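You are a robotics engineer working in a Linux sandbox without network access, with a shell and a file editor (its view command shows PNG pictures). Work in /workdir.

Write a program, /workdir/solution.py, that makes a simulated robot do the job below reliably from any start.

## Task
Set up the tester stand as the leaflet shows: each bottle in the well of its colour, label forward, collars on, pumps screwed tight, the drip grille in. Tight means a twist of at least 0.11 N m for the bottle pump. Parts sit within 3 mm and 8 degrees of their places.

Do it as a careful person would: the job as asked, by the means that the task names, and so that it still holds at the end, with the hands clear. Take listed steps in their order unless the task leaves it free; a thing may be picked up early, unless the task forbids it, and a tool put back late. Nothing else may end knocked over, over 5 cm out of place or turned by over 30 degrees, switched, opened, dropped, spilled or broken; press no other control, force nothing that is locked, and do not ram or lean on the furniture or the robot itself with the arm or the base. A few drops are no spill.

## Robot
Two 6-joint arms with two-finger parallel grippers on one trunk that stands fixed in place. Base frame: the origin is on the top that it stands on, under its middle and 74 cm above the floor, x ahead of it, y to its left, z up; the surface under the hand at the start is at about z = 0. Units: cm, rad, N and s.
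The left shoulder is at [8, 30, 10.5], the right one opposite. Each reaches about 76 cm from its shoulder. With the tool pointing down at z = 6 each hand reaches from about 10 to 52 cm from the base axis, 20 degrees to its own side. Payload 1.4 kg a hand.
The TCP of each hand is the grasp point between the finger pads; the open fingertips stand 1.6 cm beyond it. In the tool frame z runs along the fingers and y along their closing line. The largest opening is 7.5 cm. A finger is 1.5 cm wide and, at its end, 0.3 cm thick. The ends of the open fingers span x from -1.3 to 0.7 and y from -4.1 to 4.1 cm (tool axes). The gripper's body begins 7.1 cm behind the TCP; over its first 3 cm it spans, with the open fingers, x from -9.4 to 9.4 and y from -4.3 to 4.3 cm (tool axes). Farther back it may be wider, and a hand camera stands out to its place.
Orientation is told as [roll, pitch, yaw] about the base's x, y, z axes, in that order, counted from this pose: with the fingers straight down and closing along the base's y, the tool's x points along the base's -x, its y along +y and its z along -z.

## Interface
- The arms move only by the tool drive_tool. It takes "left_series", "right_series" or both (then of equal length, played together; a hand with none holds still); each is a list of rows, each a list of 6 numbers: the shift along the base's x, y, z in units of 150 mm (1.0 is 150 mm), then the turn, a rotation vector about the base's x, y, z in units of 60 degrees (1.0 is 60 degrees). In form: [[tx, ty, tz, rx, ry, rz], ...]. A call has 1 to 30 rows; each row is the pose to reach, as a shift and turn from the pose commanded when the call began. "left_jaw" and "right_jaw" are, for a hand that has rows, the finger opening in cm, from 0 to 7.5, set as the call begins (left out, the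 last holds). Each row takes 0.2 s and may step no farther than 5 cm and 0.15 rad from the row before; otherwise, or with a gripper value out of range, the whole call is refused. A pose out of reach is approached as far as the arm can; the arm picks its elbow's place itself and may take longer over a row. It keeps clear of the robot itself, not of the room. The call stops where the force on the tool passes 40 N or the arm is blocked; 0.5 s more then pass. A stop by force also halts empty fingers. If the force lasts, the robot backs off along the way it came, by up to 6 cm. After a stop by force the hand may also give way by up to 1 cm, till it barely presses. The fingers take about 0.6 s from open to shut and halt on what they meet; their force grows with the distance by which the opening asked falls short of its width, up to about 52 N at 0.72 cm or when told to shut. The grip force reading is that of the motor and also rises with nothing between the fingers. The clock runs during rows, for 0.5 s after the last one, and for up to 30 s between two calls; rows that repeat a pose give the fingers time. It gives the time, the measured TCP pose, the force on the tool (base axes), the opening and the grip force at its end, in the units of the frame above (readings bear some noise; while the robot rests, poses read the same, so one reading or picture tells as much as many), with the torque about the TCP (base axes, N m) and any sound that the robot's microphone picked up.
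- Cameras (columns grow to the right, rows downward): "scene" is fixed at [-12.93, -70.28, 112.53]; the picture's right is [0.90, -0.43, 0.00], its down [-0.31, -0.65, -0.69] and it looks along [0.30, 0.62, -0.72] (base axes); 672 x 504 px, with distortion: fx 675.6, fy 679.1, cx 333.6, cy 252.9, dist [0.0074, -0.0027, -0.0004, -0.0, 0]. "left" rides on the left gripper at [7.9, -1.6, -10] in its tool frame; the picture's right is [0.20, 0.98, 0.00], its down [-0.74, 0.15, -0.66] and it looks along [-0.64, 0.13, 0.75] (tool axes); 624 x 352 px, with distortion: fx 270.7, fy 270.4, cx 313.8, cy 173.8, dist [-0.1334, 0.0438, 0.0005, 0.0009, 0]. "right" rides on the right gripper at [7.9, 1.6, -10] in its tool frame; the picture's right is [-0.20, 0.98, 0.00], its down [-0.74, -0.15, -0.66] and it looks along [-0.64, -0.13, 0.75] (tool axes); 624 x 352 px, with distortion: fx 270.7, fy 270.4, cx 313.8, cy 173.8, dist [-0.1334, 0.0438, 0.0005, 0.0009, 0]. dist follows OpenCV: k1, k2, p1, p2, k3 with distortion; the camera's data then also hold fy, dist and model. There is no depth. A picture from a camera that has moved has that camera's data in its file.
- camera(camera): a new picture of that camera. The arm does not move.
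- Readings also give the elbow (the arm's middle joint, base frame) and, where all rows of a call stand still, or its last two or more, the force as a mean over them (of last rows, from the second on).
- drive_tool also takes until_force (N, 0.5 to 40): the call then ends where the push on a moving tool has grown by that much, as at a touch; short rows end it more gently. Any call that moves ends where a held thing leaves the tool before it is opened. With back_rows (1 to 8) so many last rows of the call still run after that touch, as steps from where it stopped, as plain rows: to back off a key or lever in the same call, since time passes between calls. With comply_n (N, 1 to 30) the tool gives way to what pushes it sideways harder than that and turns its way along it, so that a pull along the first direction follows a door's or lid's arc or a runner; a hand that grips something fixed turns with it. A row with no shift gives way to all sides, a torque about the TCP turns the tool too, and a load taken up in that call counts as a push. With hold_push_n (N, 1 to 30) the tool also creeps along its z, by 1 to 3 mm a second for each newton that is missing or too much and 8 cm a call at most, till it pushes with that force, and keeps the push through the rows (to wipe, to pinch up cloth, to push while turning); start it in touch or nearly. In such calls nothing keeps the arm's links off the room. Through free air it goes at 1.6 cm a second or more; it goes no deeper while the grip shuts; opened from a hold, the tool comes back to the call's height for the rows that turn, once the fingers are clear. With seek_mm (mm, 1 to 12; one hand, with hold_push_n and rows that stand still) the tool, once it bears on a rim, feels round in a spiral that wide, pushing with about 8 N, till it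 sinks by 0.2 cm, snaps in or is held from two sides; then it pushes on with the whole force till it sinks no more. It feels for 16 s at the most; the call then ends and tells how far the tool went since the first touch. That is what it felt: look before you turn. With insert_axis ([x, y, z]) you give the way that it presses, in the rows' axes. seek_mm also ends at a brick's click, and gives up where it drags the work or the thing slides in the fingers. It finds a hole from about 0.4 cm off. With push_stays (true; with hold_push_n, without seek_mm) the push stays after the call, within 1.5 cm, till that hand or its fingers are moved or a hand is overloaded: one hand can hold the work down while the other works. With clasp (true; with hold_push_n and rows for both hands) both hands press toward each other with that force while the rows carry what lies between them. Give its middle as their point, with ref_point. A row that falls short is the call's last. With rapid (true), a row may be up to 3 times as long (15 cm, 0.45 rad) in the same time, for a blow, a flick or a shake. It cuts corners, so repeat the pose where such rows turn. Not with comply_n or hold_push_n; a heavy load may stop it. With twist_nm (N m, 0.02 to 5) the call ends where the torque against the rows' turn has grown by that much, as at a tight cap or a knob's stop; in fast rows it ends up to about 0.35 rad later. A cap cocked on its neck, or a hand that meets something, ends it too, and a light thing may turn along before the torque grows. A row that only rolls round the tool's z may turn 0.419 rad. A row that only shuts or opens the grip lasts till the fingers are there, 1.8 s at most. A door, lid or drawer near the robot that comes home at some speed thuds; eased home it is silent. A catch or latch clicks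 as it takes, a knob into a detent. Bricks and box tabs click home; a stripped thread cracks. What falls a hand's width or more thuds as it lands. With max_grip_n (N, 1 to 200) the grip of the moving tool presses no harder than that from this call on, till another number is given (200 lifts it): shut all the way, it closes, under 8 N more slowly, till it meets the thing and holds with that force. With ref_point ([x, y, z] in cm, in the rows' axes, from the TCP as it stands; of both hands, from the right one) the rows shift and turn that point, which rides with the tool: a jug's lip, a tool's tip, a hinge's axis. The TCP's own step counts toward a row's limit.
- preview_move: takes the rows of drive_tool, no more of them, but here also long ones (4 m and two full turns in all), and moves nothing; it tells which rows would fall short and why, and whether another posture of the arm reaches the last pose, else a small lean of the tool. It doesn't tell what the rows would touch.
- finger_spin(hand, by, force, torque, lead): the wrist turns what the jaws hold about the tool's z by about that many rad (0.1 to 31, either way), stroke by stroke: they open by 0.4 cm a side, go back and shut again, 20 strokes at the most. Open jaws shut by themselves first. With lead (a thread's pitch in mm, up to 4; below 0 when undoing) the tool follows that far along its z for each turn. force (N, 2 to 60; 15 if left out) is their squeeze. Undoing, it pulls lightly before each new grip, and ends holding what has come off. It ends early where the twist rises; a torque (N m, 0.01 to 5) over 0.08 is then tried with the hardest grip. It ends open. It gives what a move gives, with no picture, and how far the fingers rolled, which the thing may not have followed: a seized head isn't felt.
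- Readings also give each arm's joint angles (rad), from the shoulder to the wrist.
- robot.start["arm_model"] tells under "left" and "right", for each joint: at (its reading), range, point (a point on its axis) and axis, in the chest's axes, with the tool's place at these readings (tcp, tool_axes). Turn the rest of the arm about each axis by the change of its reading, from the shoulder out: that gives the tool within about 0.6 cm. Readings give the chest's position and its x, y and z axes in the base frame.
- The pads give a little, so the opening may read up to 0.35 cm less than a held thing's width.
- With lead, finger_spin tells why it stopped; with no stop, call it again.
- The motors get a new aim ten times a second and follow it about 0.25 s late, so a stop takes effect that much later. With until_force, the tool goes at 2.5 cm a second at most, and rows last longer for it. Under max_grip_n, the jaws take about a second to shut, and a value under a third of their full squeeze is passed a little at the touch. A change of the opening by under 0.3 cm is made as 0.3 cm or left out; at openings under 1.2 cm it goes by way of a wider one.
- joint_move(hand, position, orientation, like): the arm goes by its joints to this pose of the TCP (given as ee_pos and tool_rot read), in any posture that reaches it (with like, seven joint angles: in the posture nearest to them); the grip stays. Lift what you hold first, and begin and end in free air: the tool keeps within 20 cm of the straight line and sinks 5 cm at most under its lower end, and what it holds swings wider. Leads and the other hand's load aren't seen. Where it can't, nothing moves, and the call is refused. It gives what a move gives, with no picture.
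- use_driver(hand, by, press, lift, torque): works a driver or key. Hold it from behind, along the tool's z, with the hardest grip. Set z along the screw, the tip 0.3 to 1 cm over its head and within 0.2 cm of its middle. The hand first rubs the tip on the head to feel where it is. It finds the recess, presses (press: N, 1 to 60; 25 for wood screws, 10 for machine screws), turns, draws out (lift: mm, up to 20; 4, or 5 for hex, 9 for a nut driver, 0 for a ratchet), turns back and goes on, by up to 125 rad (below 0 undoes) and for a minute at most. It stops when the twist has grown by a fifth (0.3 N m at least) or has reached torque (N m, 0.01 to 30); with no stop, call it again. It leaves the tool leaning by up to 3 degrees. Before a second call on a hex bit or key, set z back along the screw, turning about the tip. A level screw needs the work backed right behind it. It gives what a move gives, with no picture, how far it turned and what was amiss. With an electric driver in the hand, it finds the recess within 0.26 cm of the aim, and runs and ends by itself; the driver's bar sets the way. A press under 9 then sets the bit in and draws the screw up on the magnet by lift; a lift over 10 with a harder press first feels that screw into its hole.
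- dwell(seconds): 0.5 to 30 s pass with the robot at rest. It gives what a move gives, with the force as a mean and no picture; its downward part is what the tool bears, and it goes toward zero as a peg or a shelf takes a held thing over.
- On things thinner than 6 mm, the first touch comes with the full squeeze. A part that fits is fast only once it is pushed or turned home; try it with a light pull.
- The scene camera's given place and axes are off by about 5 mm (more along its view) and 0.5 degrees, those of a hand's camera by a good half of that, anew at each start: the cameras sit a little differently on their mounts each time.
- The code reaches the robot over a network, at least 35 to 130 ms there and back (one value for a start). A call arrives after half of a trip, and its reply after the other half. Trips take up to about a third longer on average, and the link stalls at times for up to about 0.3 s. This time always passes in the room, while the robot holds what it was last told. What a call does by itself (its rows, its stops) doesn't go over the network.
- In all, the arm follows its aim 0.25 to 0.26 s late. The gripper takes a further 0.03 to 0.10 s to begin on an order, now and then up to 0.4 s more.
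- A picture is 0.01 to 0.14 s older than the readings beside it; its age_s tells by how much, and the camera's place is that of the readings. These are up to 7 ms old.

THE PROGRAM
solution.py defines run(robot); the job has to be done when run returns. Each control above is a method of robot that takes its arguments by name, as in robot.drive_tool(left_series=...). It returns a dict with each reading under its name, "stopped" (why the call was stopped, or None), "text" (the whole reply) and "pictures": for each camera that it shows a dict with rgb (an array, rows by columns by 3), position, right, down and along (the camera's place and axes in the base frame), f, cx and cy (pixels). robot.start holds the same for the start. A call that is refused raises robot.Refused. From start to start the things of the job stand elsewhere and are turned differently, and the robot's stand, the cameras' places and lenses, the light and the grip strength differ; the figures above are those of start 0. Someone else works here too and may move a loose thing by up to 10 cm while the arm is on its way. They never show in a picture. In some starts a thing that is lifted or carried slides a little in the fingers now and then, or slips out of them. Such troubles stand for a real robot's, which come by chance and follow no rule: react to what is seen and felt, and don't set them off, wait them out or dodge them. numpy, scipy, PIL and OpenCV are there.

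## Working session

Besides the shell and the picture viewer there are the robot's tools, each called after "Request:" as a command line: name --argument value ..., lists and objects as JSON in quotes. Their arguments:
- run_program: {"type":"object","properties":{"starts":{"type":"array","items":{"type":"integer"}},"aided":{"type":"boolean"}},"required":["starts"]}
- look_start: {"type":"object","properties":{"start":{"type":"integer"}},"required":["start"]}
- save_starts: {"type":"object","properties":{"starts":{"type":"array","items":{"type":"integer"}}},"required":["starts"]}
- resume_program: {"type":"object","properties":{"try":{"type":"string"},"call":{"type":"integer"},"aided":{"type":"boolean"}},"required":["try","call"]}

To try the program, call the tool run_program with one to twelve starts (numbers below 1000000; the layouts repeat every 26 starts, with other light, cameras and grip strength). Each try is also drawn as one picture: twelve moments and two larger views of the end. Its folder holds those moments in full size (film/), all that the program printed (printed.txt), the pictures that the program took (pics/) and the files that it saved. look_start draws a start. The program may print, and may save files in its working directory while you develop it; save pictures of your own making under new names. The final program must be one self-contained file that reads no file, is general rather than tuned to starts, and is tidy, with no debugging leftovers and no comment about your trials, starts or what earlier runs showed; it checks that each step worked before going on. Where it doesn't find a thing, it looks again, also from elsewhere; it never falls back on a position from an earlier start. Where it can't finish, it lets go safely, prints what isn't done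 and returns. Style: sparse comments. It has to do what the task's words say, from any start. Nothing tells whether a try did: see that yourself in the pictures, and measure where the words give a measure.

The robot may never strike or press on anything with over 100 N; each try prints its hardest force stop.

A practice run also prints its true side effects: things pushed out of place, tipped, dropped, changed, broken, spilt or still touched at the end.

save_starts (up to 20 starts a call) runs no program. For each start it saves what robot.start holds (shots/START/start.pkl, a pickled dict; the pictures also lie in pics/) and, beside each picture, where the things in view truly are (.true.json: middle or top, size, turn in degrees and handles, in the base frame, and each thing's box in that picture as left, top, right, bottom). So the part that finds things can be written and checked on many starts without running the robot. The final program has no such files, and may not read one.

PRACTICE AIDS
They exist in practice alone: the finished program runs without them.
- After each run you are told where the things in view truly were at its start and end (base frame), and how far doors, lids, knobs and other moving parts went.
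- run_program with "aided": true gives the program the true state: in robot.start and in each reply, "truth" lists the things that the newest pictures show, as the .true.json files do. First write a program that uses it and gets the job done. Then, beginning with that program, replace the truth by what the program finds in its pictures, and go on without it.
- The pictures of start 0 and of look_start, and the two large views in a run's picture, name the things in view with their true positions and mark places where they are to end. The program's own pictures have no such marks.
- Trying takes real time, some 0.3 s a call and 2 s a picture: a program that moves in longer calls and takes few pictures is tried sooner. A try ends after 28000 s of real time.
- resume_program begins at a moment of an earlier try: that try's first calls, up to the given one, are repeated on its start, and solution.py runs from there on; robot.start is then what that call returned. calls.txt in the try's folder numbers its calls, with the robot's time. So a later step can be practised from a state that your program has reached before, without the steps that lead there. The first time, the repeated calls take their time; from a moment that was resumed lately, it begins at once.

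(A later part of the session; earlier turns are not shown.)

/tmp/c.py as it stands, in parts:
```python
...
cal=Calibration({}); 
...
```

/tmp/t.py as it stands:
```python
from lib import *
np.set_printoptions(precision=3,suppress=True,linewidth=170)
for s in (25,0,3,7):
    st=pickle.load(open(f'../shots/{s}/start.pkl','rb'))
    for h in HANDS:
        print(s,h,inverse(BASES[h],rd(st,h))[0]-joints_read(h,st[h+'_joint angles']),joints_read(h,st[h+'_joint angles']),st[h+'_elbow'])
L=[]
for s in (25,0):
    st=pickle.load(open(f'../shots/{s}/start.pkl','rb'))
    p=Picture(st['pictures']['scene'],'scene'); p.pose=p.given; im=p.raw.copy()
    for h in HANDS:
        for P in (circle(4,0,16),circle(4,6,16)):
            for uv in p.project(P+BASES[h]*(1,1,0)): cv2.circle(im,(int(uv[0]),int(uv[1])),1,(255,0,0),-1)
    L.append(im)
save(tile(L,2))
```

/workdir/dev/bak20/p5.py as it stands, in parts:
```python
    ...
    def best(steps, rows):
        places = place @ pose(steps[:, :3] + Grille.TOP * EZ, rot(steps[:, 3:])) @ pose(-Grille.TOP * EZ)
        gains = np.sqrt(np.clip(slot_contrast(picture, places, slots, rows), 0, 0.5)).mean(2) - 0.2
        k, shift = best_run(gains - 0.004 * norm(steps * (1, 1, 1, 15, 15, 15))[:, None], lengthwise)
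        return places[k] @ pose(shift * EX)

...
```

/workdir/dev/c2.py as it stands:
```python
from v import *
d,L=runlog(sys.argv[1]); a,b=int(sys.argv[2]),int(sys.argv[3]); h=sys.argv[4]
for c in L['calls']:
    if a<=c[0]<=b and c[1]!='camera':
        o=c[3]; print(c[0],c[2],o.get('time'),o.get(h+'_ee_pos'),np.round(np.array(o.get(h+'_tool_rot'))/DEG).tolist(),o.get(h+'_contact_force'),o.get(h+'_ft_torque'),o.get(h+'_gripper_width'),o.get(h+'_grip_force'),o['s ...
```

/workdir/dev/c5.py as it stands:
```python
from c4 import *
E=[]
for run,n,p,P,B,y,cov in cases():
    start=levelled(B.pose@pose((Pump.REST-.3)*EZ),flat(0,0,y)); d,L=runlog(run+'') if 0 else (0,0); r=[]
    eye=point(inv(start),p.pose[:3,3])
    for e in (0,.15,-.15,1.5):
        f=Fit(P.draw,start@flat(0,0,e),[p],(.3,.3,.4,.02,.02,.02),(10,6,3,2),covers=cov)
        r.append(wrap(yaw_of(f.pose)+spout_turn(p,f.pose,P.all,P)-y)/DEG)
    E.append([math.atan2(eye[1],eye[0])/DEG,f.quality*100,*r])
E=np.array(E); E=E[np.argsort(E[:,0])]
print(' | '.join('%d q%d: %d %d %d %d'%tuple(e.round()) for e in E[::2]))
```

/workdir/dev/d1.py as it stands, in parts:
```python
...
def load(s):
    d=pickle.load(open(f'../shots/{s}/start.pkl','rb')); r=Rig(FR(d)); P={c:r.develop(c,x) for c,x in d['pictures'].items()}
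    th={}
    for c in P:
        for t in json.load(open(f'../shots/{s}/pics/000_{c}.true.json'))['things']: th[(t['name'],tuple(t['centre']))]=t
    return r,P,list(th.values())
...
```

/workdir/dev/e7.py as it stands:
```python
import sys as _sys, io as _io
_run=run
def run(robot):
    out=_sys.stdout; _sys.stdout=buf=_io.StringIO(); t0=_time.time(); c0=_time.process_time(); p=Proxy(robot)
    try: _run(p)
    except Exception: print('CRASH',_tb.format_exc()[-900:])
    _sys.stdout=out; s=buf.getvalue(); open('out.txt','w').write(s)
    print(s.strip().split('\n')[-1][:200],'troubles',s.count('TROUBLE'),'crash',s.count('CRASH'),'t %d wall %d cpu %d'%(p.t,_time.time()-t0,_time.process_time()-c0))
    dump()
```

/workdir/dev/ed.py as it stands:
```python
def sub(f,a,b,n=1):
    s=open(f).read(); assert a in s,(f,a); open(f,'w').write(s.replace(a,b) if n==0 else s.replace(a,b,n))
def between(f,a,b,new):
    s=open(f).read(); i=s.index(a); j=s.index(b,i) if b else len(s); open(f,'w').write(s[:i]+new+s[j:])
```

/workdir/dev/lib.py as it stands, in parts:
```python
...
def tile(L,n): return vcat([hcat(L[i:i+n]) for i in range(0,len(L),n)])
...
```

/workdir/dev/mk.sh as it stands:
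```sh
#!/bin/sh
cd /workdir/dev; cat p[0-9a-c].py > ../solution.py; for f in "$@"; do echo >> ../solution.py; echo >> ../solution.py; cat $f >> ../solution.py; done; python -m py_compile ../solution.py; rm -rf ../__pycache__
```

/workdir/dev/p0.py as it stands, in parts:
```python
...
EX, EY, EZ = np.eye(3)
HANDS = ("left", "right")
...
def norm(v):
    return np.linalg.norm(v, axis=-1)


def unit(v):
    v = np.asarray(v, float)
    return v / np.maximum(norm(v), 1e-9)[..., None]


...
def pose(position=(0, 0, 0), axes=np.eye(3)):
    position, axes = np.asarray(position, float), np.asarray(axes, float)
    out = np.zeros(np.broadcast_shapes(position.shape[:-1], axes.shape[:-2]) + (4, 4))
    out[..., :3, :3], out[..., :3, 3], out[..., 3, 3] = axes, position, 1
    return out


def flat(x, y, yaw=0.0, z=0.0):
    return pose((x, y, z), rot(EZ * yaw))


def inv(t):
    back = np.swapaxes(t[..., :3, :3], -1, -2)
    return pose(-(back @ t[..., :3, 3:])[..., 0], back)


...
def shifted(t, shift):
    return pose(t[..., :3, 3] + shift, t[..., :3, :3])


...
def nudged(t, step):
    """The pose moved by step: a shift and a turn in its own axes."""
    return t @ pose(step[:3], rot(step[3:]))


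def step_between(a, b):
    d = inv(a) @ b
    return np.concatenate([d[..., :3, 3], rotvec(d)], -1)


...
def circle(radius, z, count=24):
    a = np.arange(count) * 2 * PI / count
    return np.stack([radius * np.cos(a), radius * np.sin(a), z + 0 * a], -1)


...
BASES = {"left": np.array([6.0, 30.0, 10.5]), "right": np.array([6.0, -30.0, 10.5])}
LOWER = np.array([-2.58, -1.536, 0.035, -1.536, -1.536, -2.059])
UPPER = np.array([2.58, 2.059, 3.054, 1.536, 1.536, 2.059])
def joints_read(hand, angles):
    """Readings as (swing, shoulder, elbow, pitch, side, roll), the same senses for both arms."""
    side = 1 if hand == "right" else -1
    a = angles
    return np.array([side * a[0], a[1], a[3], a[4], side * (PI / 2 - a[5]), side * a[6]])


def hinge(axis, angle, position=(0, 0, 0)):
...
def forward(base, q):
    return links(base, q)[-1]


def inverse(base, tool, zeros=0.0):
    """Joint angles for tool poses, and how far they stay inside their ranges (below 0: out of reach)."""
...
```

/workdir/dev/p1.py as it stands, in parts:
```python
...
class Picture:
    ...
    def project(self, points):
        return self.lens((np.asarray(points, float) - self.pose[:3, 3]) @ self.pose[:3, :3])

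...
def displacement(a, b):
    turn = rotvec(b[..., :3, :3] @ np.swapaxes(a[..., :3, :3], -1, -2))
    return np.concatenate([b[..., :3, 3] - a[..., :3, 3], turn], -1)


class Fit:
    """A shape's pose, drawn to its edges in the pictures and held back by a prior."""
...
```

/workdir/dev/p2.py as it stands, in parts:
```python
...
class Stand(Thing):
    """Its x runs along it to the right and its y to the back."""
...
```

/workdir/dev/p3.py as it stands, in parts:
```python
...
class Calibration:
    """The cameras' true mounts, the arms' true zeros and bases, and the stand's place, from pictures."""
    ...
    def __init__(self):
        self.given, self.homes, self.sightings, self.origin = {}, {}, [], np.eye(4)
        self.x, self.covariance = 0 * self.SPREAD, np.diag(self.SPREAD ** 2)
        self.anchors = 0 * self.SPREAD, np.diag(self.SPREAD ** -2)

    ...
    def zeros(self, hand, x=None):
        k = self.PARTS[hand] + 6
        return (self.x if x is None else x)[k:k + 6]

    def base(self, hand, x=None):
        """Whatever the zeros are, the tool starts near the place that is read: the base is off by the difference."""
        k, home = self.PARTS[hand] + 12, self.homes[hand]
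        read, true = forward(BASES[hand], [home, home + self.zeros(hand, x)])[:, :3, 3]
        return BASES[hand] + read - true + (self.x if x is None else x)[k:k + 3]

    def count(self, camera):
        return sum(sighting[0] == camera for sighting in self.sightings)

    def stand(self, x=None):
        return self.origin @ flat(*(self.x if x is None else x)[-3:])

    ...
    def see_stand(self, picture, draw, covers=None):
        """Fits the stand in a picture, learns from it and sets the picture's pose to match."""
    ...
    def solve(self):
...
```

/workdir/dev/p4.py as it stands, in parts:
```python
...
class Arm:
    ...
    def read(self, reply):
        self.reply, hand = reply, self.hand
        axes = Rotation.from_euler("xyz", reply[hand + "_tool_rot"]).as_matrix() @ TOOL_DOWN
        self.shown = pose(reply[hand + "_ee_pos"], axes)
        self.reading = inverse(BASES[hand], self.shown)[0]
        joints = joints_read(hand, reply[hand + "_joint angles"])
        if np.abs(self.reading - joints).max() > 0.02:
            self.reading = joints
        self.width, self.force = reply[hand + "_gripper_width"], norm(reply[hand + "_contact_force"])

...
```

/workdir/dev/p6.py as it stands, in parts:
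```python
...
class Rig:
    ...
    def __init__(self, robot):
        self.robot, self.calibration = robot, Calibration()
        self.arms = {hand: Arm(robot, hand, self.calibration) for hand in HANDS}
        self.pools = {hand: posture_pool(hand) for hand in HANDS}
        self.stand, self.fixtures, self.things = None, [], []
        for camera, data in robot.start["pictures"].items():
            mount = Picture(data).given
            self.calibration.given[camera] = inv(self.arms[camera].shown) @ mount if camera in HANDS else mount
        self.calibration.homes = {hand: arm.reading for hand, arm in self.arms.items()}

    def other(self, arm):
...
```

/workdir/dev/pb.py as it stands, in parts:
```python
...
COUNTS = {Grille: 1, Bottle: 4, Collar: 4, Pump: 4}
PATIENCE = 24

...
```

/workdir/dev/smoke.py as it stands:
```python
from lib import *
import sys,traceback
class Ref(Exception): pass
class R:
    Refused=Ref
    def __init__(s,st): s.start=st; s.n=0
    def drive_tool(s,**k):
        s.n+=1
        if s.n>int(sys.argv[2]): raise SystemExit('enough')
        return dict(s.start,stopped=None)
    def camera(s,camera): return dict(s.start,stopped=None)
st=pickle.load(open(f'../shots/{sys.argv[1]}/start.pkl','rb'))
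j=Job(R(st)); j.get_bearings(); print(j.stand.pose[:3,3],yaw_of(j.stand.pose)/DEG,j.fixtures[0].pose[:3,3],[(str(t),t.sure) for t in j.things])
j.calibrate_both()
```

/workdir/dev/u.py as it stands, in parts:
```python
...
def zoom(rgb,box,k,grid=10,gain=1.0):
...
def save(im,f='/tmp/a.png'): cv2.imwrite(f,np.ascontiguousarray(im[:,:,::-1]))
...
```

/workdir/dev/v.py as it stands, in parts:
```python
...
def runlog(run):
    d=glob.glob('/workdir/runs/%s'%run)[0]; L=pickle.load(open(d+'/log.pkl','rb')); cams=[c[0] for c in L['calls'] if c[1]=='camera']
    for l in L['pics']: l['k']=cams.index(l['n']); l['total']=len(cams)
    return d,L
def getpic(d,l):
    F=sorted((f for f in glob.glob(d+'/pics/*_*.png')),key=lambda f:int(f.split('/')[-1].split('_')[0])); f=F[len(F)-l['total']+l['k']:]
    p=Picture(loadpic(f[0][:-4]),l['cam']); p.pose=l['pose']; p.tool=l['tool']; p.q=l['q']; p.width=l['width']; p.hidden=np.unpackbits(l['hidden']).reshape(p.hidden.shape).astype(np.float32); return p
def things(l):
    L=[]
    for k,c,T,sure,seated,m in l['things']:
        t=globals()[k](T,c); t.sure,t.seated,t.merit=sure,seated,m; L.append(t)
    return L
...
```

View /tmp/a.png

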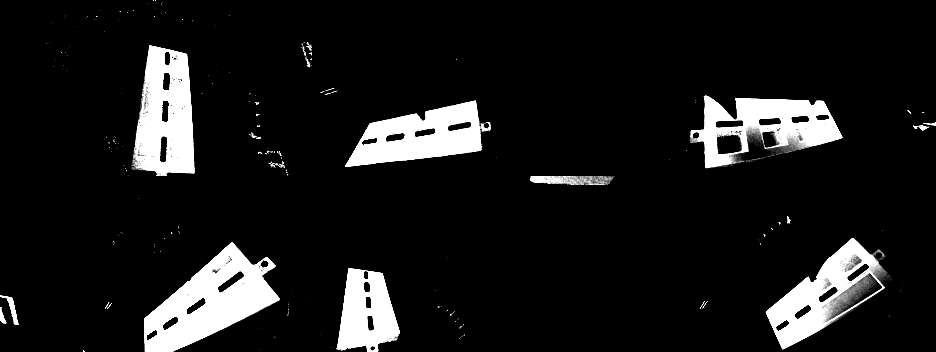

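```bash
cd /workdir/dev; PYTHONPATH=.:$PYTHONPATH python /tmp/t.py
```

```text
25 left [ 0.001  0.001 -0.001 -0.    -0.    -0.001] [-0.009  0.438  1.37   1.346 -0.011 -0.012] [19.19, 29.89, 34.41]
25 right [-0.     0.001 -0.001  0.001 -0.001 -0.   ] [0.009 0.422 1.279 1.388 0.011 0.012] [18.79, -29.89, 34.61]
0 left [ 0.001 -0.001 -0.001  0.001 -0.     0.001] [-0.009  0.438  1.335  1.381 -0.011 -0.012] [19.21, 29.9, 34.39]
0 right [-0.001 -0.001  0.001 -0.002  0.     0.001] [ 0.009  0.454  1.283  1.426  0.012 -0.007] [19.6, -29.89, 34.2]
3 left [-0.    -0.002  0.001 -0.002 -0.002  0.001] [-0.194  0.07   1.728  1.353 -0.009 -0.19 ] [9.79, 29.28, 36.81]
3 right [ 0.001 -0.    -0.001 -0.002 -0.001  0.001] [0.007 0.452 1.285 1.426 0.011 0.012] [19.51, -29.91, 34.2]
7 left [ 0.    -0.001 -0.002  0.     0.001 -0.001] [-0.01   0.442  1.316  1.398 -0.011 -0.014] [19.31, 29.89, 34.41]
7 right [ 0.002 -0.001  0.     0.    -0.002  0.001] [0.01  0.079 1.745 1.33  0.012 0.016] [10.09, -30.01, 36.79]
```

View /tmp/a.png

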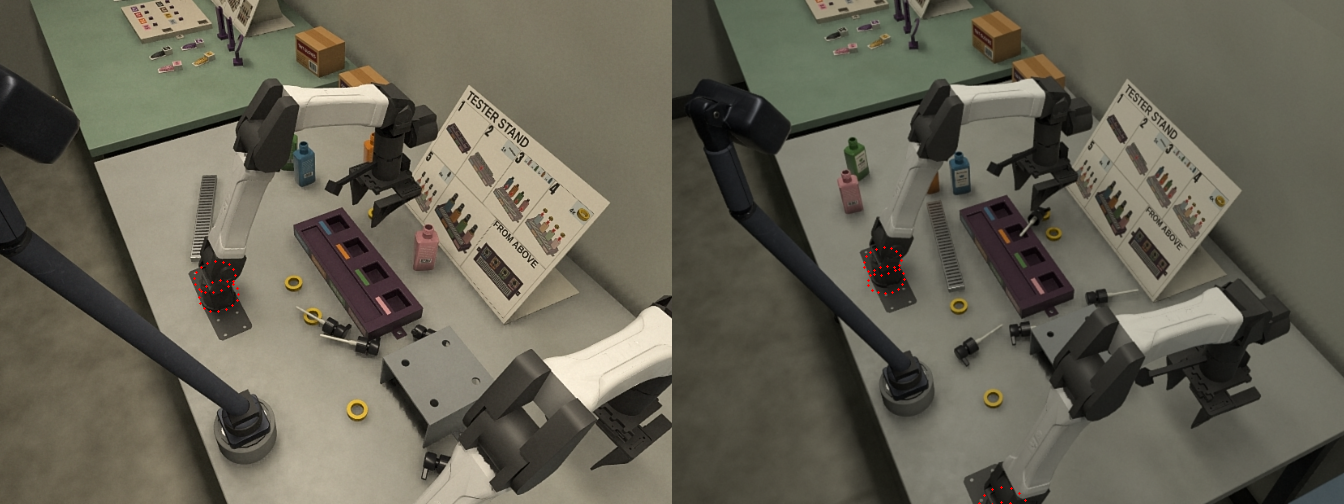

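```bash
cd /workdir/dev; ls -lt /tmp/*.py | head -8; python - <<'EOF'
import pickle
d=pickle.load(open('/tmp/cal.pkl','rb')); print(type(d), len(d))
k=list(d)[0] if isinstance(d,dict) else 0
v=d[k]; print(k,type(v), len(v))
def desc(v,dep=0):
    import numpy as np
    if isinstance(v,np.ndarray): return 'arr%s'%(v.shape,)
    if isinstance(v,(list,tuple)): return '%s[%d](%s)'%(type(v).__name__,len(v),', '.join(desc(x,dep+1) for x in v[:5 if isinstance(v,tuple) else 1]))
    if isinstance(v,dict): return '{'+', '.join('%s:%s'%(a,desc(b,dep+1)) for a,b in list(v.items())[:6])+'}'
    return repr(v)
print(desc(v)); print(list(d))
EOF
```

```text
-rw-r--r-- 1 agent agent   684 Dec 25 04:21 /tmp/t.py
-rw-r--r-- 1 agent agent  7283 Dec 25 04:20 /tmp/e.py
-rw-r--r-- 1 agent agent  1432 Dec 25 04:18 /tmp/c5.py
-rw-r--r-- 1 agent agent  1279 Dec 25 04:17 /tmp/c4.py
-rw-r--r-- 1 agent agent   724 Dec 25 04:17 /tmp/c3.py
-rw-r--r-- 1 agent agent  1346 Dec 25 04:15 /tmp/c2.py
-rw-r--r-- 1 agent agent  1530 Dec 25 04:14 /tmp/c.py
-rw-r--r-- 1 agent agent   709 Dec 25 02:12 /tmp/f.py
<class 'dict'> 18
3 <class 'tuple'> 3
tuple[3]('036_start2005', arr(4, 4), {left:tuple[5](arr(4, 4), arr(12,), arr(54, 6), arr(54, 4, 4), arr(6,)), right:tuple[5](arr(4, 4), arr(12,), arr(90, 6), arr(90, 4, 4), arr(6,))})
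[3, 0, 9, 13, 25, 21, 17, 8, 18, 12, 23, 22, 20, 16, 15, 5, 19, 10]
```

```bash
cat /tmp/c5.py; cat /tmp/c.py | head -30
```

```text
from lib import *
from scipy.optimize import least_squares
np.set_printoptions(precision=3,suppress=True,linewidth=190)
out=pickle.load(open('/tmp/cal.pkl','rb'))
HOME=np.array([0.0,0.44,1.31,1.39,0,0])
def levers(h,Q):
    F=links(h,Q); tip=F[6][:,:3,3]; mid=F[5][:,:3,3]; r=lambda p:norm(p[:,:2]-BASES[h][:2])
    sh=.18*r(F[2][:,:3,3])+.36*r(F[3][:,:3,3])+.36*r(mid)+.1*r(tip); el=.5*r(F[3][:,:3,3])+.4*r(mid)+.1*r(tip)-r(F[2][:,:3,3]); wr=.7*r(mid)+.3*r(tip)-r(F[3][:,:3,3])
    return sh/30,el/30,wr/10
for mode in ('none','H','H+z','H+xyz','H+xyz+sag'):
  tot=n=0; X=[]
  for lay,(name,SP,rec) in sorted(out.items()):
   for h,(G,x0,Q,C,q0) in rec.items():
    if len(Q)<25: continue
    lv=levers(h,Q); E=np.zeros((3,len(Q),6)); E[0,:,1],E[1,:,2],E[2,:,3]=lv
    w=np.array([1e-4 if 'xyz' not in mode else .5]*2+[1e-4 if 'z' not in mode else .5]+[.05 if 'sag' in mode else 1e-6]*3)
    def res(x):
        H=(forward(h,HOME)-forward(h,HOME+x[6:12]))[:3,3]*(mode!='none'); y=x[12:]*w
        R=displacement(shifted(forward(h,Q+x[6:12]+np.tensordot(y[3:],E,1)),H+y[:3])@nudged(G,x[:6])@inv(C),SP)
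        return np.r_[(R/np.repeat([.1,.004],3)).ravel(),(x[:6]-x0[:6])/np.array(Calibration.MOUNT)*8,x[6:12]/.3,x[12:]]
    r=least_squares(res,np.r_[x0,np.zeros(6)],loss='soft_l1'); tot+=r.cost; n+=len(Q); X.append(np.r_[r.x[6:12],r.x[12:]*w])
  X=np.array(X); print(mode,'%.2f'%(tot/n),'\n  mean',X.mean(0),'\n  sd  ',X.std(0))
from v import *
from scipy.optimize import least_squares
np.set_printoptions(precision=3,suppress=True,linewidth=170)
d,L=runlog('036_start2001'); S=[]
l0=[l for l in L['pics'] if l['cam']=='right'][-1]; x0=l0['x']
cal=Calibration({}); 
import json
c0=L['calls'][0][3]
st=things(l0)[0]
# given mount
l=[l for l in L['pics'] if l['n']==25][0]
M=inv(forward('right',l['q']+l['x'][18:24]))@getpic(d,l).pose
o=[c for c in L['calls'] if c[0]==24][0][3]; G=inv(rd(o,'right'))@getpic(d,l).given
rng=np.random.default_rng(0)
for l in L['pics']:
    if l['cam']!='right': continue
    p=getpic(d,l); best=None
    for k in range(14):
        f=Fit(st.draw,displaced(st.pose,rng.normal(size=6)*np.repeat([2,.06],3)*(k>0)),[p],(3,3,3,.12,.12,.12),(26,16,10,6,4,3,2,2),st.pose)
        if best is None or f.support>best.support: best=f
        if best.quality>.8: break
    print(l['n'],'%.2f'%best.quality,end='; ')
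    if best.quality>.7: S.append((l['n'],l['q'],inv(best.pose)@p.pose,p))
def res(x,raw=False):
    R=[]
    for n,q,C,p in S:
        cam=forward('right',q+x[6:12])@nudged(G,x[:6]); sp=flat(x[12],x[13],x[14])@st.pose if 0 else st.pose
        R.append(displacement(cam@inv(C),sp))
    R=np.array(R)
    return R if raw else np.r_[(R/np.repeat([.1,.004],3)).ravel(),(x[:12]-np.r_[x0[12:18],np.zeros(6)])/np.r_[Calibration.MOUNT,[.3]*6]]
```

```bash
cd /workdir/dev; cat > /tmp/c6.py <<'EOF'
from lib import *
from scipy.optimize import least_squares
np.set_printoptions(precision=3,suppress=True,linewidth=190)
out=pickle.load(open('/tmp/cal.pkl','rb'))
HOME=np.array([0.0,0.44,1.31,1.39,0,0]); Z=[]
for lay,(name,SP,rec) in sorted(out.items()):
   for h,(G,x0,Q,C,q0) in rec.items():
    if len(Q)<20: continue
    st=pickle.load(open(f'../shots/{lay}/start.pkl','rb')); q0=joints_read(h,st[h+'_joint angles']); B=BASES[h]
    def res(x):
        R=displacement(forward(B+x[12:],Q+x[6:12])@nudged(G,x[:6])@inv(C),SP)
        return np.r_[(R/np.repeat([.1,.004],3)).ravel(),(x[:6]-x0[:6])/np.array(Calibration.MOUNT)*8,x[6:12]/.3,x[12:]/3]
    r=least_squares(res,np.r_[x0,np.zeros(3)],loss='soft_l1'); x=r.x; Z.append(x[6:12])
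    H=[(forward(B,q)-forward(B,q+x[6:12]))[:3,3] for q in (HOME,q0)]
    print(lay,h[0],len(Q),x[6:12],x[12:].round(1),'fixed',(x[12:]-H[0]).round(2),*(('start',(x[12:]-H[1]).round(2),q0) if norm(q0-HOME)>.15 else ()))
print(np.sqrt(np.mean(np.square(Z),0)))
EOF
PYTHONPATH=.:$PYTHONPATH python /tmp/c6.py
```

```text
0 l 101 [ 0.004 -0.005  0.003  0.038 -0.022  0.015] [ 1.   0.2 -0.4] fixed [-0.01 -0.02 -0.12]
3 l 54 [ 0.007  0.006 -0.011  0.002  0.006  0.02 ] [-0.5 -0.2 -0.4] fixed [-0.33  0.19 -0.36] start [-0.25  0.08 -0.31] [-0.194  0.07   1.728  1.353 -0.009 -0.19 ]
3 r 90 [ 0.011 -0.001  0.013  0.032 -0.019  0.018] [ 1.   0.1 -0.3] fixed [-0.06  0.21 -0.37]
5 l 71 [-0.004  0.001  0.007 -0.042  0.019  0.03 ] [-0.8 -0.4  0.2] fixed [ 0.1  -0.1  -0.14]
5 r 32 [ 0.006  0.009 -0.008  0.042 -0.017 -0.003] [ 0.7 -0.  -0.1] fixed [-0.13 -0.12 -0.02]
8 l 45 [-0.011  0.007  0.019  0.025  0.04  -0.021] [ 0.8 -0.   0.2] fixed [-0.24  0.22 -0.23]
8 r 71 [-0.008  0.01  -0.023 -0.002  0.012 -0.007] [-0.7 -0.  -0.4] fixed [-0.13 -0.12 -0.25]
9 r 114 [-0.006  0.008 -0.006  0.002  0.02   0.032] [ 0.1 -0.2 -0.1] fixed [ 0.19  0.07 -0.19]
10 l 93 [ 0.006  0.01  -0.016  0.053 -0.013  0.035] [ 0.9 -0.1 -0.5] fixed [-0.01  0.04 -0.26] start [ 0.23 -0.53 -0.24] [0.654 0.11  1.754 1.286 0.009 0.641]
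10 r 26 [-0.004  0.013 -0.008  0.002  0.014 -0.036] [ 0.1  0.  -0.2] fixed [ 0.3  -0.03 -0.45]
12 l 24 [ 0.008  0.029 -0.018 -0.037 -0.024 -0.035] [-1.3  0.6  0.5] fixed [ 0.04  0.31 -0.2 ]
12 r 96 [ 0.005  0.004 -0.01   0.009 -0.029 -0.084] [-0.1  0.5 -0.1] fixed [-0.12 -0.18  0.01]
13 l 20 [ 0.01   0.011 -0.003 -0.017 -0.019 -0.025] [-0.8  0.6  0.1] fixed [-0.29  0.54 -0.21]
13 r 115 [ 0.004 -0.004  0.002  0.036 -0.018 -0.02 ] [ 0.9  0.2 -0.2] fixed [-0.07 -0.1   0.03]
15 r 85 [ 0.     0.001 -0.015 -0.024 -0.002  0.001] [-0.9 -0.1 -0.2] fixed [-0.02 -0.13 -0.03]
16 l 100 [-0.015 -0.008  0.014  0.007  0.052 -0.031] [ 0.5 -0.2 -0.1] fixed [-0.01  0.01 -0.07]
17 r 110 [-0.002 -0.008  0.007  0.013 -0.003 -0.101] [ 0.4  0.5 -0.1] fixed [-0.04 -0.06  0.08]
18 l 81 [-0.01  -0.007  0.005  0.002  0.019 -0.027] [ 0.2  0.1 -0.2] fixed [ 0.02 -0.02 -0.06] start [ 0.15 -0.15  0.  ] [1.089 0.387 1.424 1.328 0.009 1.072]
18 r 24 [ 0.003  0.006 -0.004  0.037 -0.033  0.007] [ 0.4  0.4 -0.2] fixed [-0.4  -0.05 -0.14]
19 l 96 [-0.015  0.009 -0.01  -0.058  0.034  0.049] [-1.5 -0.   0. ] fixed [ 0.13  0.23 -0.22]
19 r 84 [ 0.002  0.006 -0.006  0.058 -0.008  0.015] [ 1.2 -0.  -0.4] fixed [-0.02  0.   -0.17]
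20 l 109 [-0.005 -0.005  0.005 -0.013  0.017 -0.059] [-0.2  0.1 -0.1] fixed [-0.05 -0.07 -0.06]
20 r 23 [ 0.002  0.008  0.011  0.003 -0.028 -0.008] [-0.   0.1  0.4] fixed [-0.33 -0.36 -0.07]
21 l 20 [ 0.007  0.003 -0.008  0.016 -0.015 -0.032] [ 0.1  0.3 -0.3] fixed [-0.11  0.14 -0.15]
21 r 53 [ 0.011  0.008 -0.009 -0.014 -0.036  0.022] [-0.6  0.1  0.2] fixed [-0.06 -0.03  0.06]
22 r 106 [ 0.01  -0.012  0.018 -0.045 -0.021 -0.05 ] [-0.5  0.1  0.1] fixed [ 0.16 -0.06  0.  ]
23 l 63 [ 0.014  0.01  -0.003  0.012 -0.04  -0.024] [0.1 0.3 0. ] fixed [-0.07 -0.03 -0.16]
23 r 60 [-0.001  0.006 -0.019  0.074 -0.026 -0.002] [ 1.3  0.4 -1. ] fixed [-0.02 -0.03 -0.4 ]
25 l 98 [-0.011 -0.005  0.    -0.003  0.037 -0.006] [-0.1 -0.1 -0.2] fixed [ 0.01  0.07 -0.03]
[0.008 0.009 0.011 0.032 0.025 0.036]
```

```bash
cd /workdir/dev; cat > /tmp/e.py <<'EOF'
from ed import *
sub('p0.py','LOWER = np','HOME = np.array([0, 0.44, 1.31, 1.39, 0, 0])\nLOWER = np')
between('p3.py','    def base(self','    def count(','''    def base(self, hand, x=None):
        """Whatever the zeros are, the tool is nearly where it is read in the home posture; the base makes up for them."""
        k = self.PARTS[hand] + 12
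        read, true = forward(BASES[hand], [HOME, HOME + self.zeros(hand, x)])[:, :3, 3]
        return BASES[hand] + read - true + (self.x if x is None else x)[k:k + 3]

''')
sub('p3.py','self.given, self.homes, self.sightings, self.origin = {}, {}, [], np.eye(4)','self.given, self.sightings, self.origin = {}, [], np.eye(4)')
sub('p6.py','''        self.calibration.homes = {hand: arm.reading for hand, arm in self.arms.items()}
''','')
EOF
PYTHONPATH=.:$PYTHONPATH python /tmp/e.py; cat v.py | head -40; cat > /tmp/t.py <<'EOF'
from v import *
out=pickle.load(open('/tmp/cal.pkl','rb')); T=[]
for lay,sh in ((19,(-1.5,0,0)),(0,(1,.2,0)),(12,(-1.3,.6,0)),(10,(.9,-.1,0))):
    name=out[lay][0]; d,L=runlog(name)
    l=[l for l in L['pics'] if l['cam']=='scene' and l['stand']][-1]; p=getpic(d,l); B=BASES['left']*(1,1,0)
    c=p.project([B+2*EZ])[0].round().astype(int); box=(c[0]-45,c[1]-45,c[0]+45,c[1]+55); im=zoom(p.raw,box,4,0,1.8)
    for off,col in (((0,0,0),(255,0,0)),(sh,(0,255,0))):
        for uv in p.project(circle(3.6,1.5,24)+B+off): cv2.circle(im,(int((uv[0]-box[0])*4),int((uv[1]-box[1])*4)),1,col,-1)
    T.append(im)
save(tile(T,4))
EOF
PYTHONPATH=.:$PYTHONPATH python /tmp/t.py
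```

```text
from lib import *
import sys
def runlog(run):
    d=glob.glob('/workdir/runs/%s'%run)[0]; L=pickle.load(open(d+'/log.pkl','rb')); cams=[c[0] for c in L['calls'] if c[1]=='camera']
    for l in L['pics']: l['k']=cams.index(l['n']); l['total']=len(cams)
    return d,L
def getpic(d,l):
    F=sorted((f for f in glob.glob(d+'/pics/*_*.png')),key=lambda f:int(f.split('/')[-1].split('_')[0])); f=F[len(F)-l['total']+l['k']:]
    p=Picture(loadpic(f[0][:-4]),l['cam']); p.pose=l['pose']; p.tool=l['tool']; p.q=l['q']; p.width=l['width']; p.hidden=np.unpackbits(l['hidden']).reshape(p.hidden.shape).astype(np.float32); return p
def things(l):
    L=[]
    for k,c,T,sure,seated,m in l['things']:
        t=globals()[k](T,c); t.sure,t.seated,t.merit=sure,seated,m; L.append(t)
    return L
def show(d,l,k=1.0):
    p=getpic(d,l); im=(255*np.clip(p.rgb*.62,0,1)**.8).astype(np.uint8); im[p.hidden>.5,2]=np.minimum(im[p.hidden>.5,2],230)+25; im=cv2.resize(im,None,fx=k,fy=k,interpolation=cv2.INTER_CUBIC)
    for t in things(l):
        if hasattr(t,'draw') and (p.project(t.centre)>-300).all():
            try: overlay(p,t.draw,t.pose,im,k,(-.5+.5/k,)*2,(255,0,0) if t.sure else (0,255,255))
            except Exception as e: pass
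    if p.camera!='scene': im=im[::-1,::-1].copy()
    cv2.putText(im,'%d %s'%(l['n'],'S' if l['stand'] else ''),(3,14),0,.5,(255,255,0)); return im
if __name__=='__main__':
    d,L=runlog(sys.argv[1]); k=float(sys.argv[2]); N=[int(x) for x in sys.argv[3:]]
    save(tile([show(d,min(L['pics'],key=lambda l:abs(l['n']-n)),k) for n in N],max(1,int(2.6/k))))Traceback (most recent call last):
  File "/tmp/t.py", line 5, in <module>
    l=[l for l in L['pics'] if l['cam']=='scene' and l['stand']][-1]; p=getpic(d,l); B=BASES['left']*(1,1,0)
      ~~~~~~~~~~~~~~~~~~~~~~~~~~~~~~~~~~~~~~~~~~~~~~~~~~~~~~~~~~^^^^
IndexError: list index out of range
```

View /tmp/a.png

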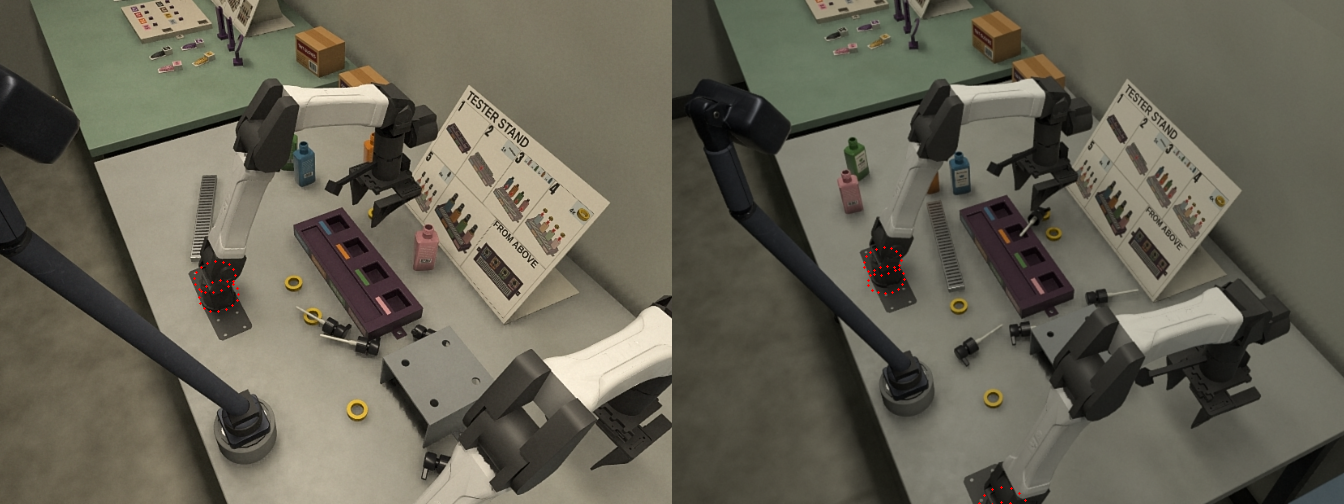

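```bash
cd /workdir/dev; cat > /tmp/t.py <<'EOF'
from v import *
out=pickle.load(open('/tmp/cal.pkl','rb')); T=[]
for lay,sh in ((19,(-1.5,0,0)),(0,(1,.2,0)),(12,(-1.3,.6,0)),(10,(.9,-.1,0))):
    name,SP,_=out[lay]; d,L=runlog(name); st=Stand(SP); best=None
    for l in [l for l in L['pics'] if l['cam']=='scene'][:4]:
        p=getpic(d,l); p.pose=p.given
        f=Fit(st.draw,SP,[p],(1,1,1,.01,.01,.01),(10,6,4,3,2,2),SP)
        if best is None or f.support>best[0].support: best=f,p
    f,p=best; p.pose=SP@inv(f.pose)@p.pose; print(lay,f.quality); B=BASES['left']*(1,1,0)
    c=p.project([B+2*EZ])[0].round().astype(int); box=(c[0]-40,c[1]-45,c[0]+40,c[1]+55); im=zoom(p.raw,box,4,0,1.8)
    for off,col in (((0,0,0),(255,0,0)),(sh,(0,255,0))):
        for uv in p.project(circle(3.6,1.5,24)+B+off): cv2.circle(im,(int((uv[0]-box[0])*4),int((uv[1]-box[1])*4)),1,col,-1)
    T.append(im)
save(tile(T,4))
EOF
PYTHONPATH=.:$PYTHONPATH python /tmp/t.py
```

```text
19 0.8574825216590595
0 0.6165761037445859
12 0.2261551535852522
10 0.9102187190118508
```

View /tmp/a.png

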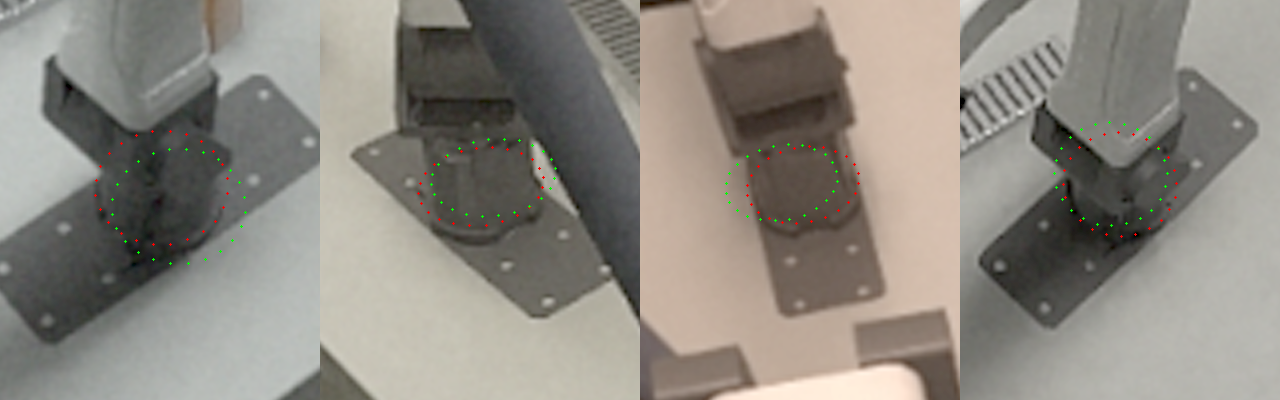

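```bash
cd /workdir/dev; sed -n 30,50p /tmp/c.py; cat /tmp/c2.py | head -12; cat > /tmp/c7.py <<'EOF'
from lib import *
from scipy.optimize import least_squares
np.set_printoptions(precision=3,suppress=True,linewidth=190)
out=pickle.load(open('/tmp/cal.pkl','rb'))
def model(mode,B,Q,z,y):
    H=(forward(B,HOME)-forward(B,HOME+z))[:3,3]+y
    if mode=='A': return forward(B+H,Q+z)
    if mode=='B': return forward(B,inverse(B,forward(B+H,Q))[0]+z)
    if mode=='D': return forward(B,Q+z)@pose(forward(B,HOME+z)[:3,:3].T@H)
    if mode=='E': T=forward(B,Q+z); return shifted(T,hinge(2,Q[:,0])[:,:3,:3]@H)
for lay,(name,SP,rec) in sorted(out.items()):
   for h,(G,x0,Q,C,q0) in rec.items():
    if len(Q)<50: continue
    B=BASES[h]; R=[]
    for mode in 'ABDE':
        def res(x):
            R=displacement(model(mode,B,Q,x[6:12],x[12:])@nudged(G,x[:6])@inv(C),SP)
            return np.r_[(R/np.repeat([.1,.004],3)).ravel(),(x[:6]-x0[:6])/np.array(Calibration.MOUNT)*8,x[6:12]/.3,x[12:]/.1]
        r=least_squares(res,np.r_[x0,np.zeros(3)],loss='soft_l1'); R.append(r.cost/len(Q))
    print(lay,h[0],len(Q),np.round(R,2),r.x[9:12])
EOF
PYTHONPATH=.:$PYTHONPATH python /tmp/c7.py
```

```text
    return R if raw else np.r_[(R/np.repeat([.1,.004],3)).ravel(),(x[:12]-np.r_[x0[12:18],np.zeros(6)])/np.r_[Calibration.MOUNT,[.3]*6]]
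r=least_squares(res,np.zeros(12),loss='soft_l1'); print(); print(r.x); print(np.c_[[s[0] for s in S],res(r.x,True)])
pickle.dump(([s[:3] for s in S],G,st.pose,x0),open('/tmp/S.pkl','wb'))
from v import *
from scipy.optimize import least_squares
np.set_printoptions(precision=3,suppress=True,linewidth=170)
S,G,SP,x0=pickle.load(open('/tmp/S.pkl','rb')); SP=flat(33.74,23,-PI/2)
def fk(q,e):
    T=hinge(2,q[0],BASES['right']); T=nudged(pose(BASES['right']),e[0])@hinge(2,q[0])
    for k,step in enumerate((hinge(1, q[1], (2, 0, 0)), hinge(1, q[2] - PI / 2, (0, 0, UPPER_ARM)),hinge(1, q[3], (FOREARM[0], 0, FOREARM[1])), hinge(2, q[4], (WRIST, 0, 0)),hinge(0, q[5]))):
        T=nudged(T@pose(step[:3,3]),e[k+1])@pose(axes=step[:3,:3])
    return T@FLANGE_TO_TOOL
def fit(free):
    def res(x,raw=False):
        e=np.zeros((6,6))
0 l 101 [2.06 2.17 4.7  4.03] [ 0.04  -0.022  0.024]
3 l 54 [2.36 2.36 3.1  2.22] [0.002 0.006 0.019]
3 r 90 [2.97 3.   4.94 4.35] [ 0.008 -0.019  0.017]
5 l 71 [2.55 2.59 3.94 3.29] [-0.035  0.02   0.024]
8 r 71 [2.19 2.21 3.15 2.25] [-0.02   0.011 -0.002]
9 r 114 [1.86 1.86 1.95 1.9 ] [0.001 0.02  0.03 ]
10 l 93 [2.51 2.61 4.57 4.5 ] [ 0.052 -0.012  0.045]
12 r 96 [2.16 2.15 2.73 2.38] [-0.001 -0.029 -0.084]
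13 r 115 [2.08 2.14 4.3  3.56] [ 0.026 -0.019 -0.022]
15 r 85 [2.34 2.38 4.2  3.26] [-0.027 -0.002  0.004]
16 l 100 [2.23 2.23 3.06 2.79] [ 0.003  0.053 -0.031]
17 r 110 [1.99 2.01 3.21 2.95] [ 0.021 -0.002 -0.103]
18 l 81 [2.09 2.1  2.25 2.2 ] [ 0.     0.019 -0.028]
19 l 96 [1.93 1.84 6.23 2.42] [-0.015  0.035  0.043]
19 r 84 [2.36 2.63 5.52 4.92] [ 0.057 -0.008  0.005]
20 l 109 [2.2  2.21 2.42 2.27] [-0.012  0.017 -0.059]
21 r 53 [1.29 1.3  2.11 1.6 ] [-0.025 -0.036  0.022]
22 r 106 [2.05 2.1  2.87 2.44] [-0.043 -0.021 -0.047]
23 l 63 [2.83 2.84 3.16 2.7 ] [ 0.012 -0.038 -0.022]
23 r 60 [2.78 2.78 5.09 4.48] [ 0.08  -0.026 -0.015]
25 l 98 [1.63 1.63 1.73 1.69] [-0.003  0.037 -0.007]
```

```bash
cd /workdir/dev; cat > /tmp/c8.py <<'EOF'
from v import *
np.set_printoptions(precision=3,suppress=True,linewidth=190)
def replay(name,n=7):
    d,L=runlog(name); P=L['pics']; first=[l for l in P if l['cam']!='scene' and l['things']][0]; cal=Calibration()
    l0=[l for l in P if l['things'] and l['things'][0][0]=='Stand'][0]; st=things(l0)[0]; cal.origin=st.pose; x0=[l for l in P if l['cam']!='scene'][-1]['x']
    done={'left':0,'right':0}; out={'left':'','right':''}
    for h,k0 in (('left',0),('right',12)):
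        ls=[l for l in P if l['cam']==h]
        if not ls: continue
        cal.given[h]=inv(forward(BASES[h],ls[0]['q']))@getpic(d,ls[0]).given; k=cal.PARTS[h]
        cal.anchors[0][k:k+6]=x0[k0:k0+6]; cal.anchors[1][k:k+6,k:k+6]*=25
    cal.solve()
    for l in P:
        h=l['cam']
        if h=='scene' or done[h]>=n or not l['things'] or l['things'][0][0]!='Stand' or len(l['things'])<2: continue
        done[h]+=1; p=getpic(d,l); t=time.time(); ok=cal.see_stand(p,st.draw); out[h]+=('S' if l['stand'] else '.')+('+' if ok else '-')+' '
    for h in HANDS: print(name,h[0],out[h],cal.zeros(h),(cal.base(h)-BASES[h]).round(1))
for name in sys.argv[1:]: replay(name)
EOF
time PYTHONPATH=.:$PYTHONPATH python /tmp/c8.py 036_start2001 036_start2002 036_start2005; ls ../runs | grep '^03[34]' | tr '\n' ' '
```

```text
036_start2001 l S+ S+ S+ S+  [-0.    -0.005  0.013 -0.022  0.037  0.002] [-0.2 -0.5  0.1]
036_start2001 r .+ S+ .+ .+ .+ .+ .+  [ 0.003  0.007  0.019  0.138  0.025 -0.096] [ 3.6 -0.2 -0.2]
036_start2002 l S+ S+ S+ S+ .- S+ .-  [ 0.004 -0.008  0.017  0.024 -0.021  0.015] [ 1.   0.2 -0. ]
036_start2002 r S+ S+ S+ S+ S+ S+ S+  [-0.004  0.014 -0.008 -0.022  0.007  0.068] [-0.7 -0.3  0.3]
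036_start2005 l S+ S+ S+ S+ S+ .- .-  [ 0.007  0.006  0.001 -0.011  0.004  0.018] [-0.2 -0.2 -0.1]
036_start2005 r S+ S+ S+ S+ .- S+ .-  [-0.003 -0.003  0.007  0.03  -0.01   0.007] [ 0.9  0.1 -0.2]
033_start1001 033_start1027 033_start1053 033_start13 033_start39 033_start65 034_start1001 034_start1027 034_start1053 034_start13 034_start21 034_start25 034_start65 034_start9 
real	0m3.734s
user	0m3.822s
sys	0m0.072s
```

```bash
cd /workdir/dev; cat > /tmp/c9.py <<'EOF'
from v import *
np.set_printoptions(precision=3,suppress=True,linewidth=190)
rng=np.random.default_rng(1); R=[]
out=pickle.load(open('/tmp/cal.pkl','rb'))
for lay,(name,SP,rec) in sorted(out.items()):
    d,L=runlog(name); P=L['pics']; st=Stand(SP)
    for h in HANDS:
        if h not in rec: continue
        ls=[l for l in P if l['cam']==h and l['stand']][:3]
        for l in ls:
          for size in (.08,.14,.2):
            p=getpic(d,l); G=rec[h][0]; true=p.pose.copy(); sp=things(l)[0].pose; cal=Calibration(); cal.given[h]=nudged(G,rec[h][1][:6]); k=cal.PARTS[h]
            cal.anchors[1][k:k+6,k:k+6]*=25; cal.anchors[1][-3:,-3:]*=9; cal.solve(); cal.origin=sp@flat(*rng.normal(size=3)*(.7,.7,.015))
            z=np.r_[rng.normal(size=3)*.01,unit(rng.normal(size=3))*size]; x=cal.x.copy(); x[k+6:k+12]=z
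            p.q=inverse(cal.base(h,x),true@inv(cal.given[h]))[0]-z
            t=time.time(); ok=cal.see_stand(p,st.draw)
            e=step_between(inv(cal.stand())@p.pose,inv(sp)@true)
            R.append((size,ok,ok and (norm(e[:3])>1 or norm(e[3:])>.04),time.time()-t))
R=np.array(R,float)
for size in (.08,.14,.2): r=R[R[:,0]==size]; print(size,len(r),'ok %.2f wrong %.3f time %.2f'%tuple(r[:,1:].mean(0)))
EOF
time PYTHONPATH=.:$PYTHONPATH python /tmp/c9.py
```

```text
0.08 108 ok 0.97 wrong 0.037 time 0.13
0.14 108 ok 0.96 wrong 0.037 time 0.15
0.2 108 ok 0.82 wrong 0.037 time 0.20
real	0m55.389s
user	0m54.993s
sys	0m0.348s
```

```bash
cd /workdir/dev; sed -i 's/^PATIENCE = 24/PATIENCE = 40/' pb.py; ./mk.sh dv.py e7.py; timeout 500 python smoke.py 39 22 2>&1 | tail -3
```

```text
[ 43.607 -16.566   0.   ] -46.932988172651186 [63.964  5.624  0.406] [('blue bottle', np.False_), ('pink bottle', np.False_), ('collar', np.False_), ('collar', np.False_), ('collar', np.False_), ('pump', False), ('grille', np.False_)]
enough
```

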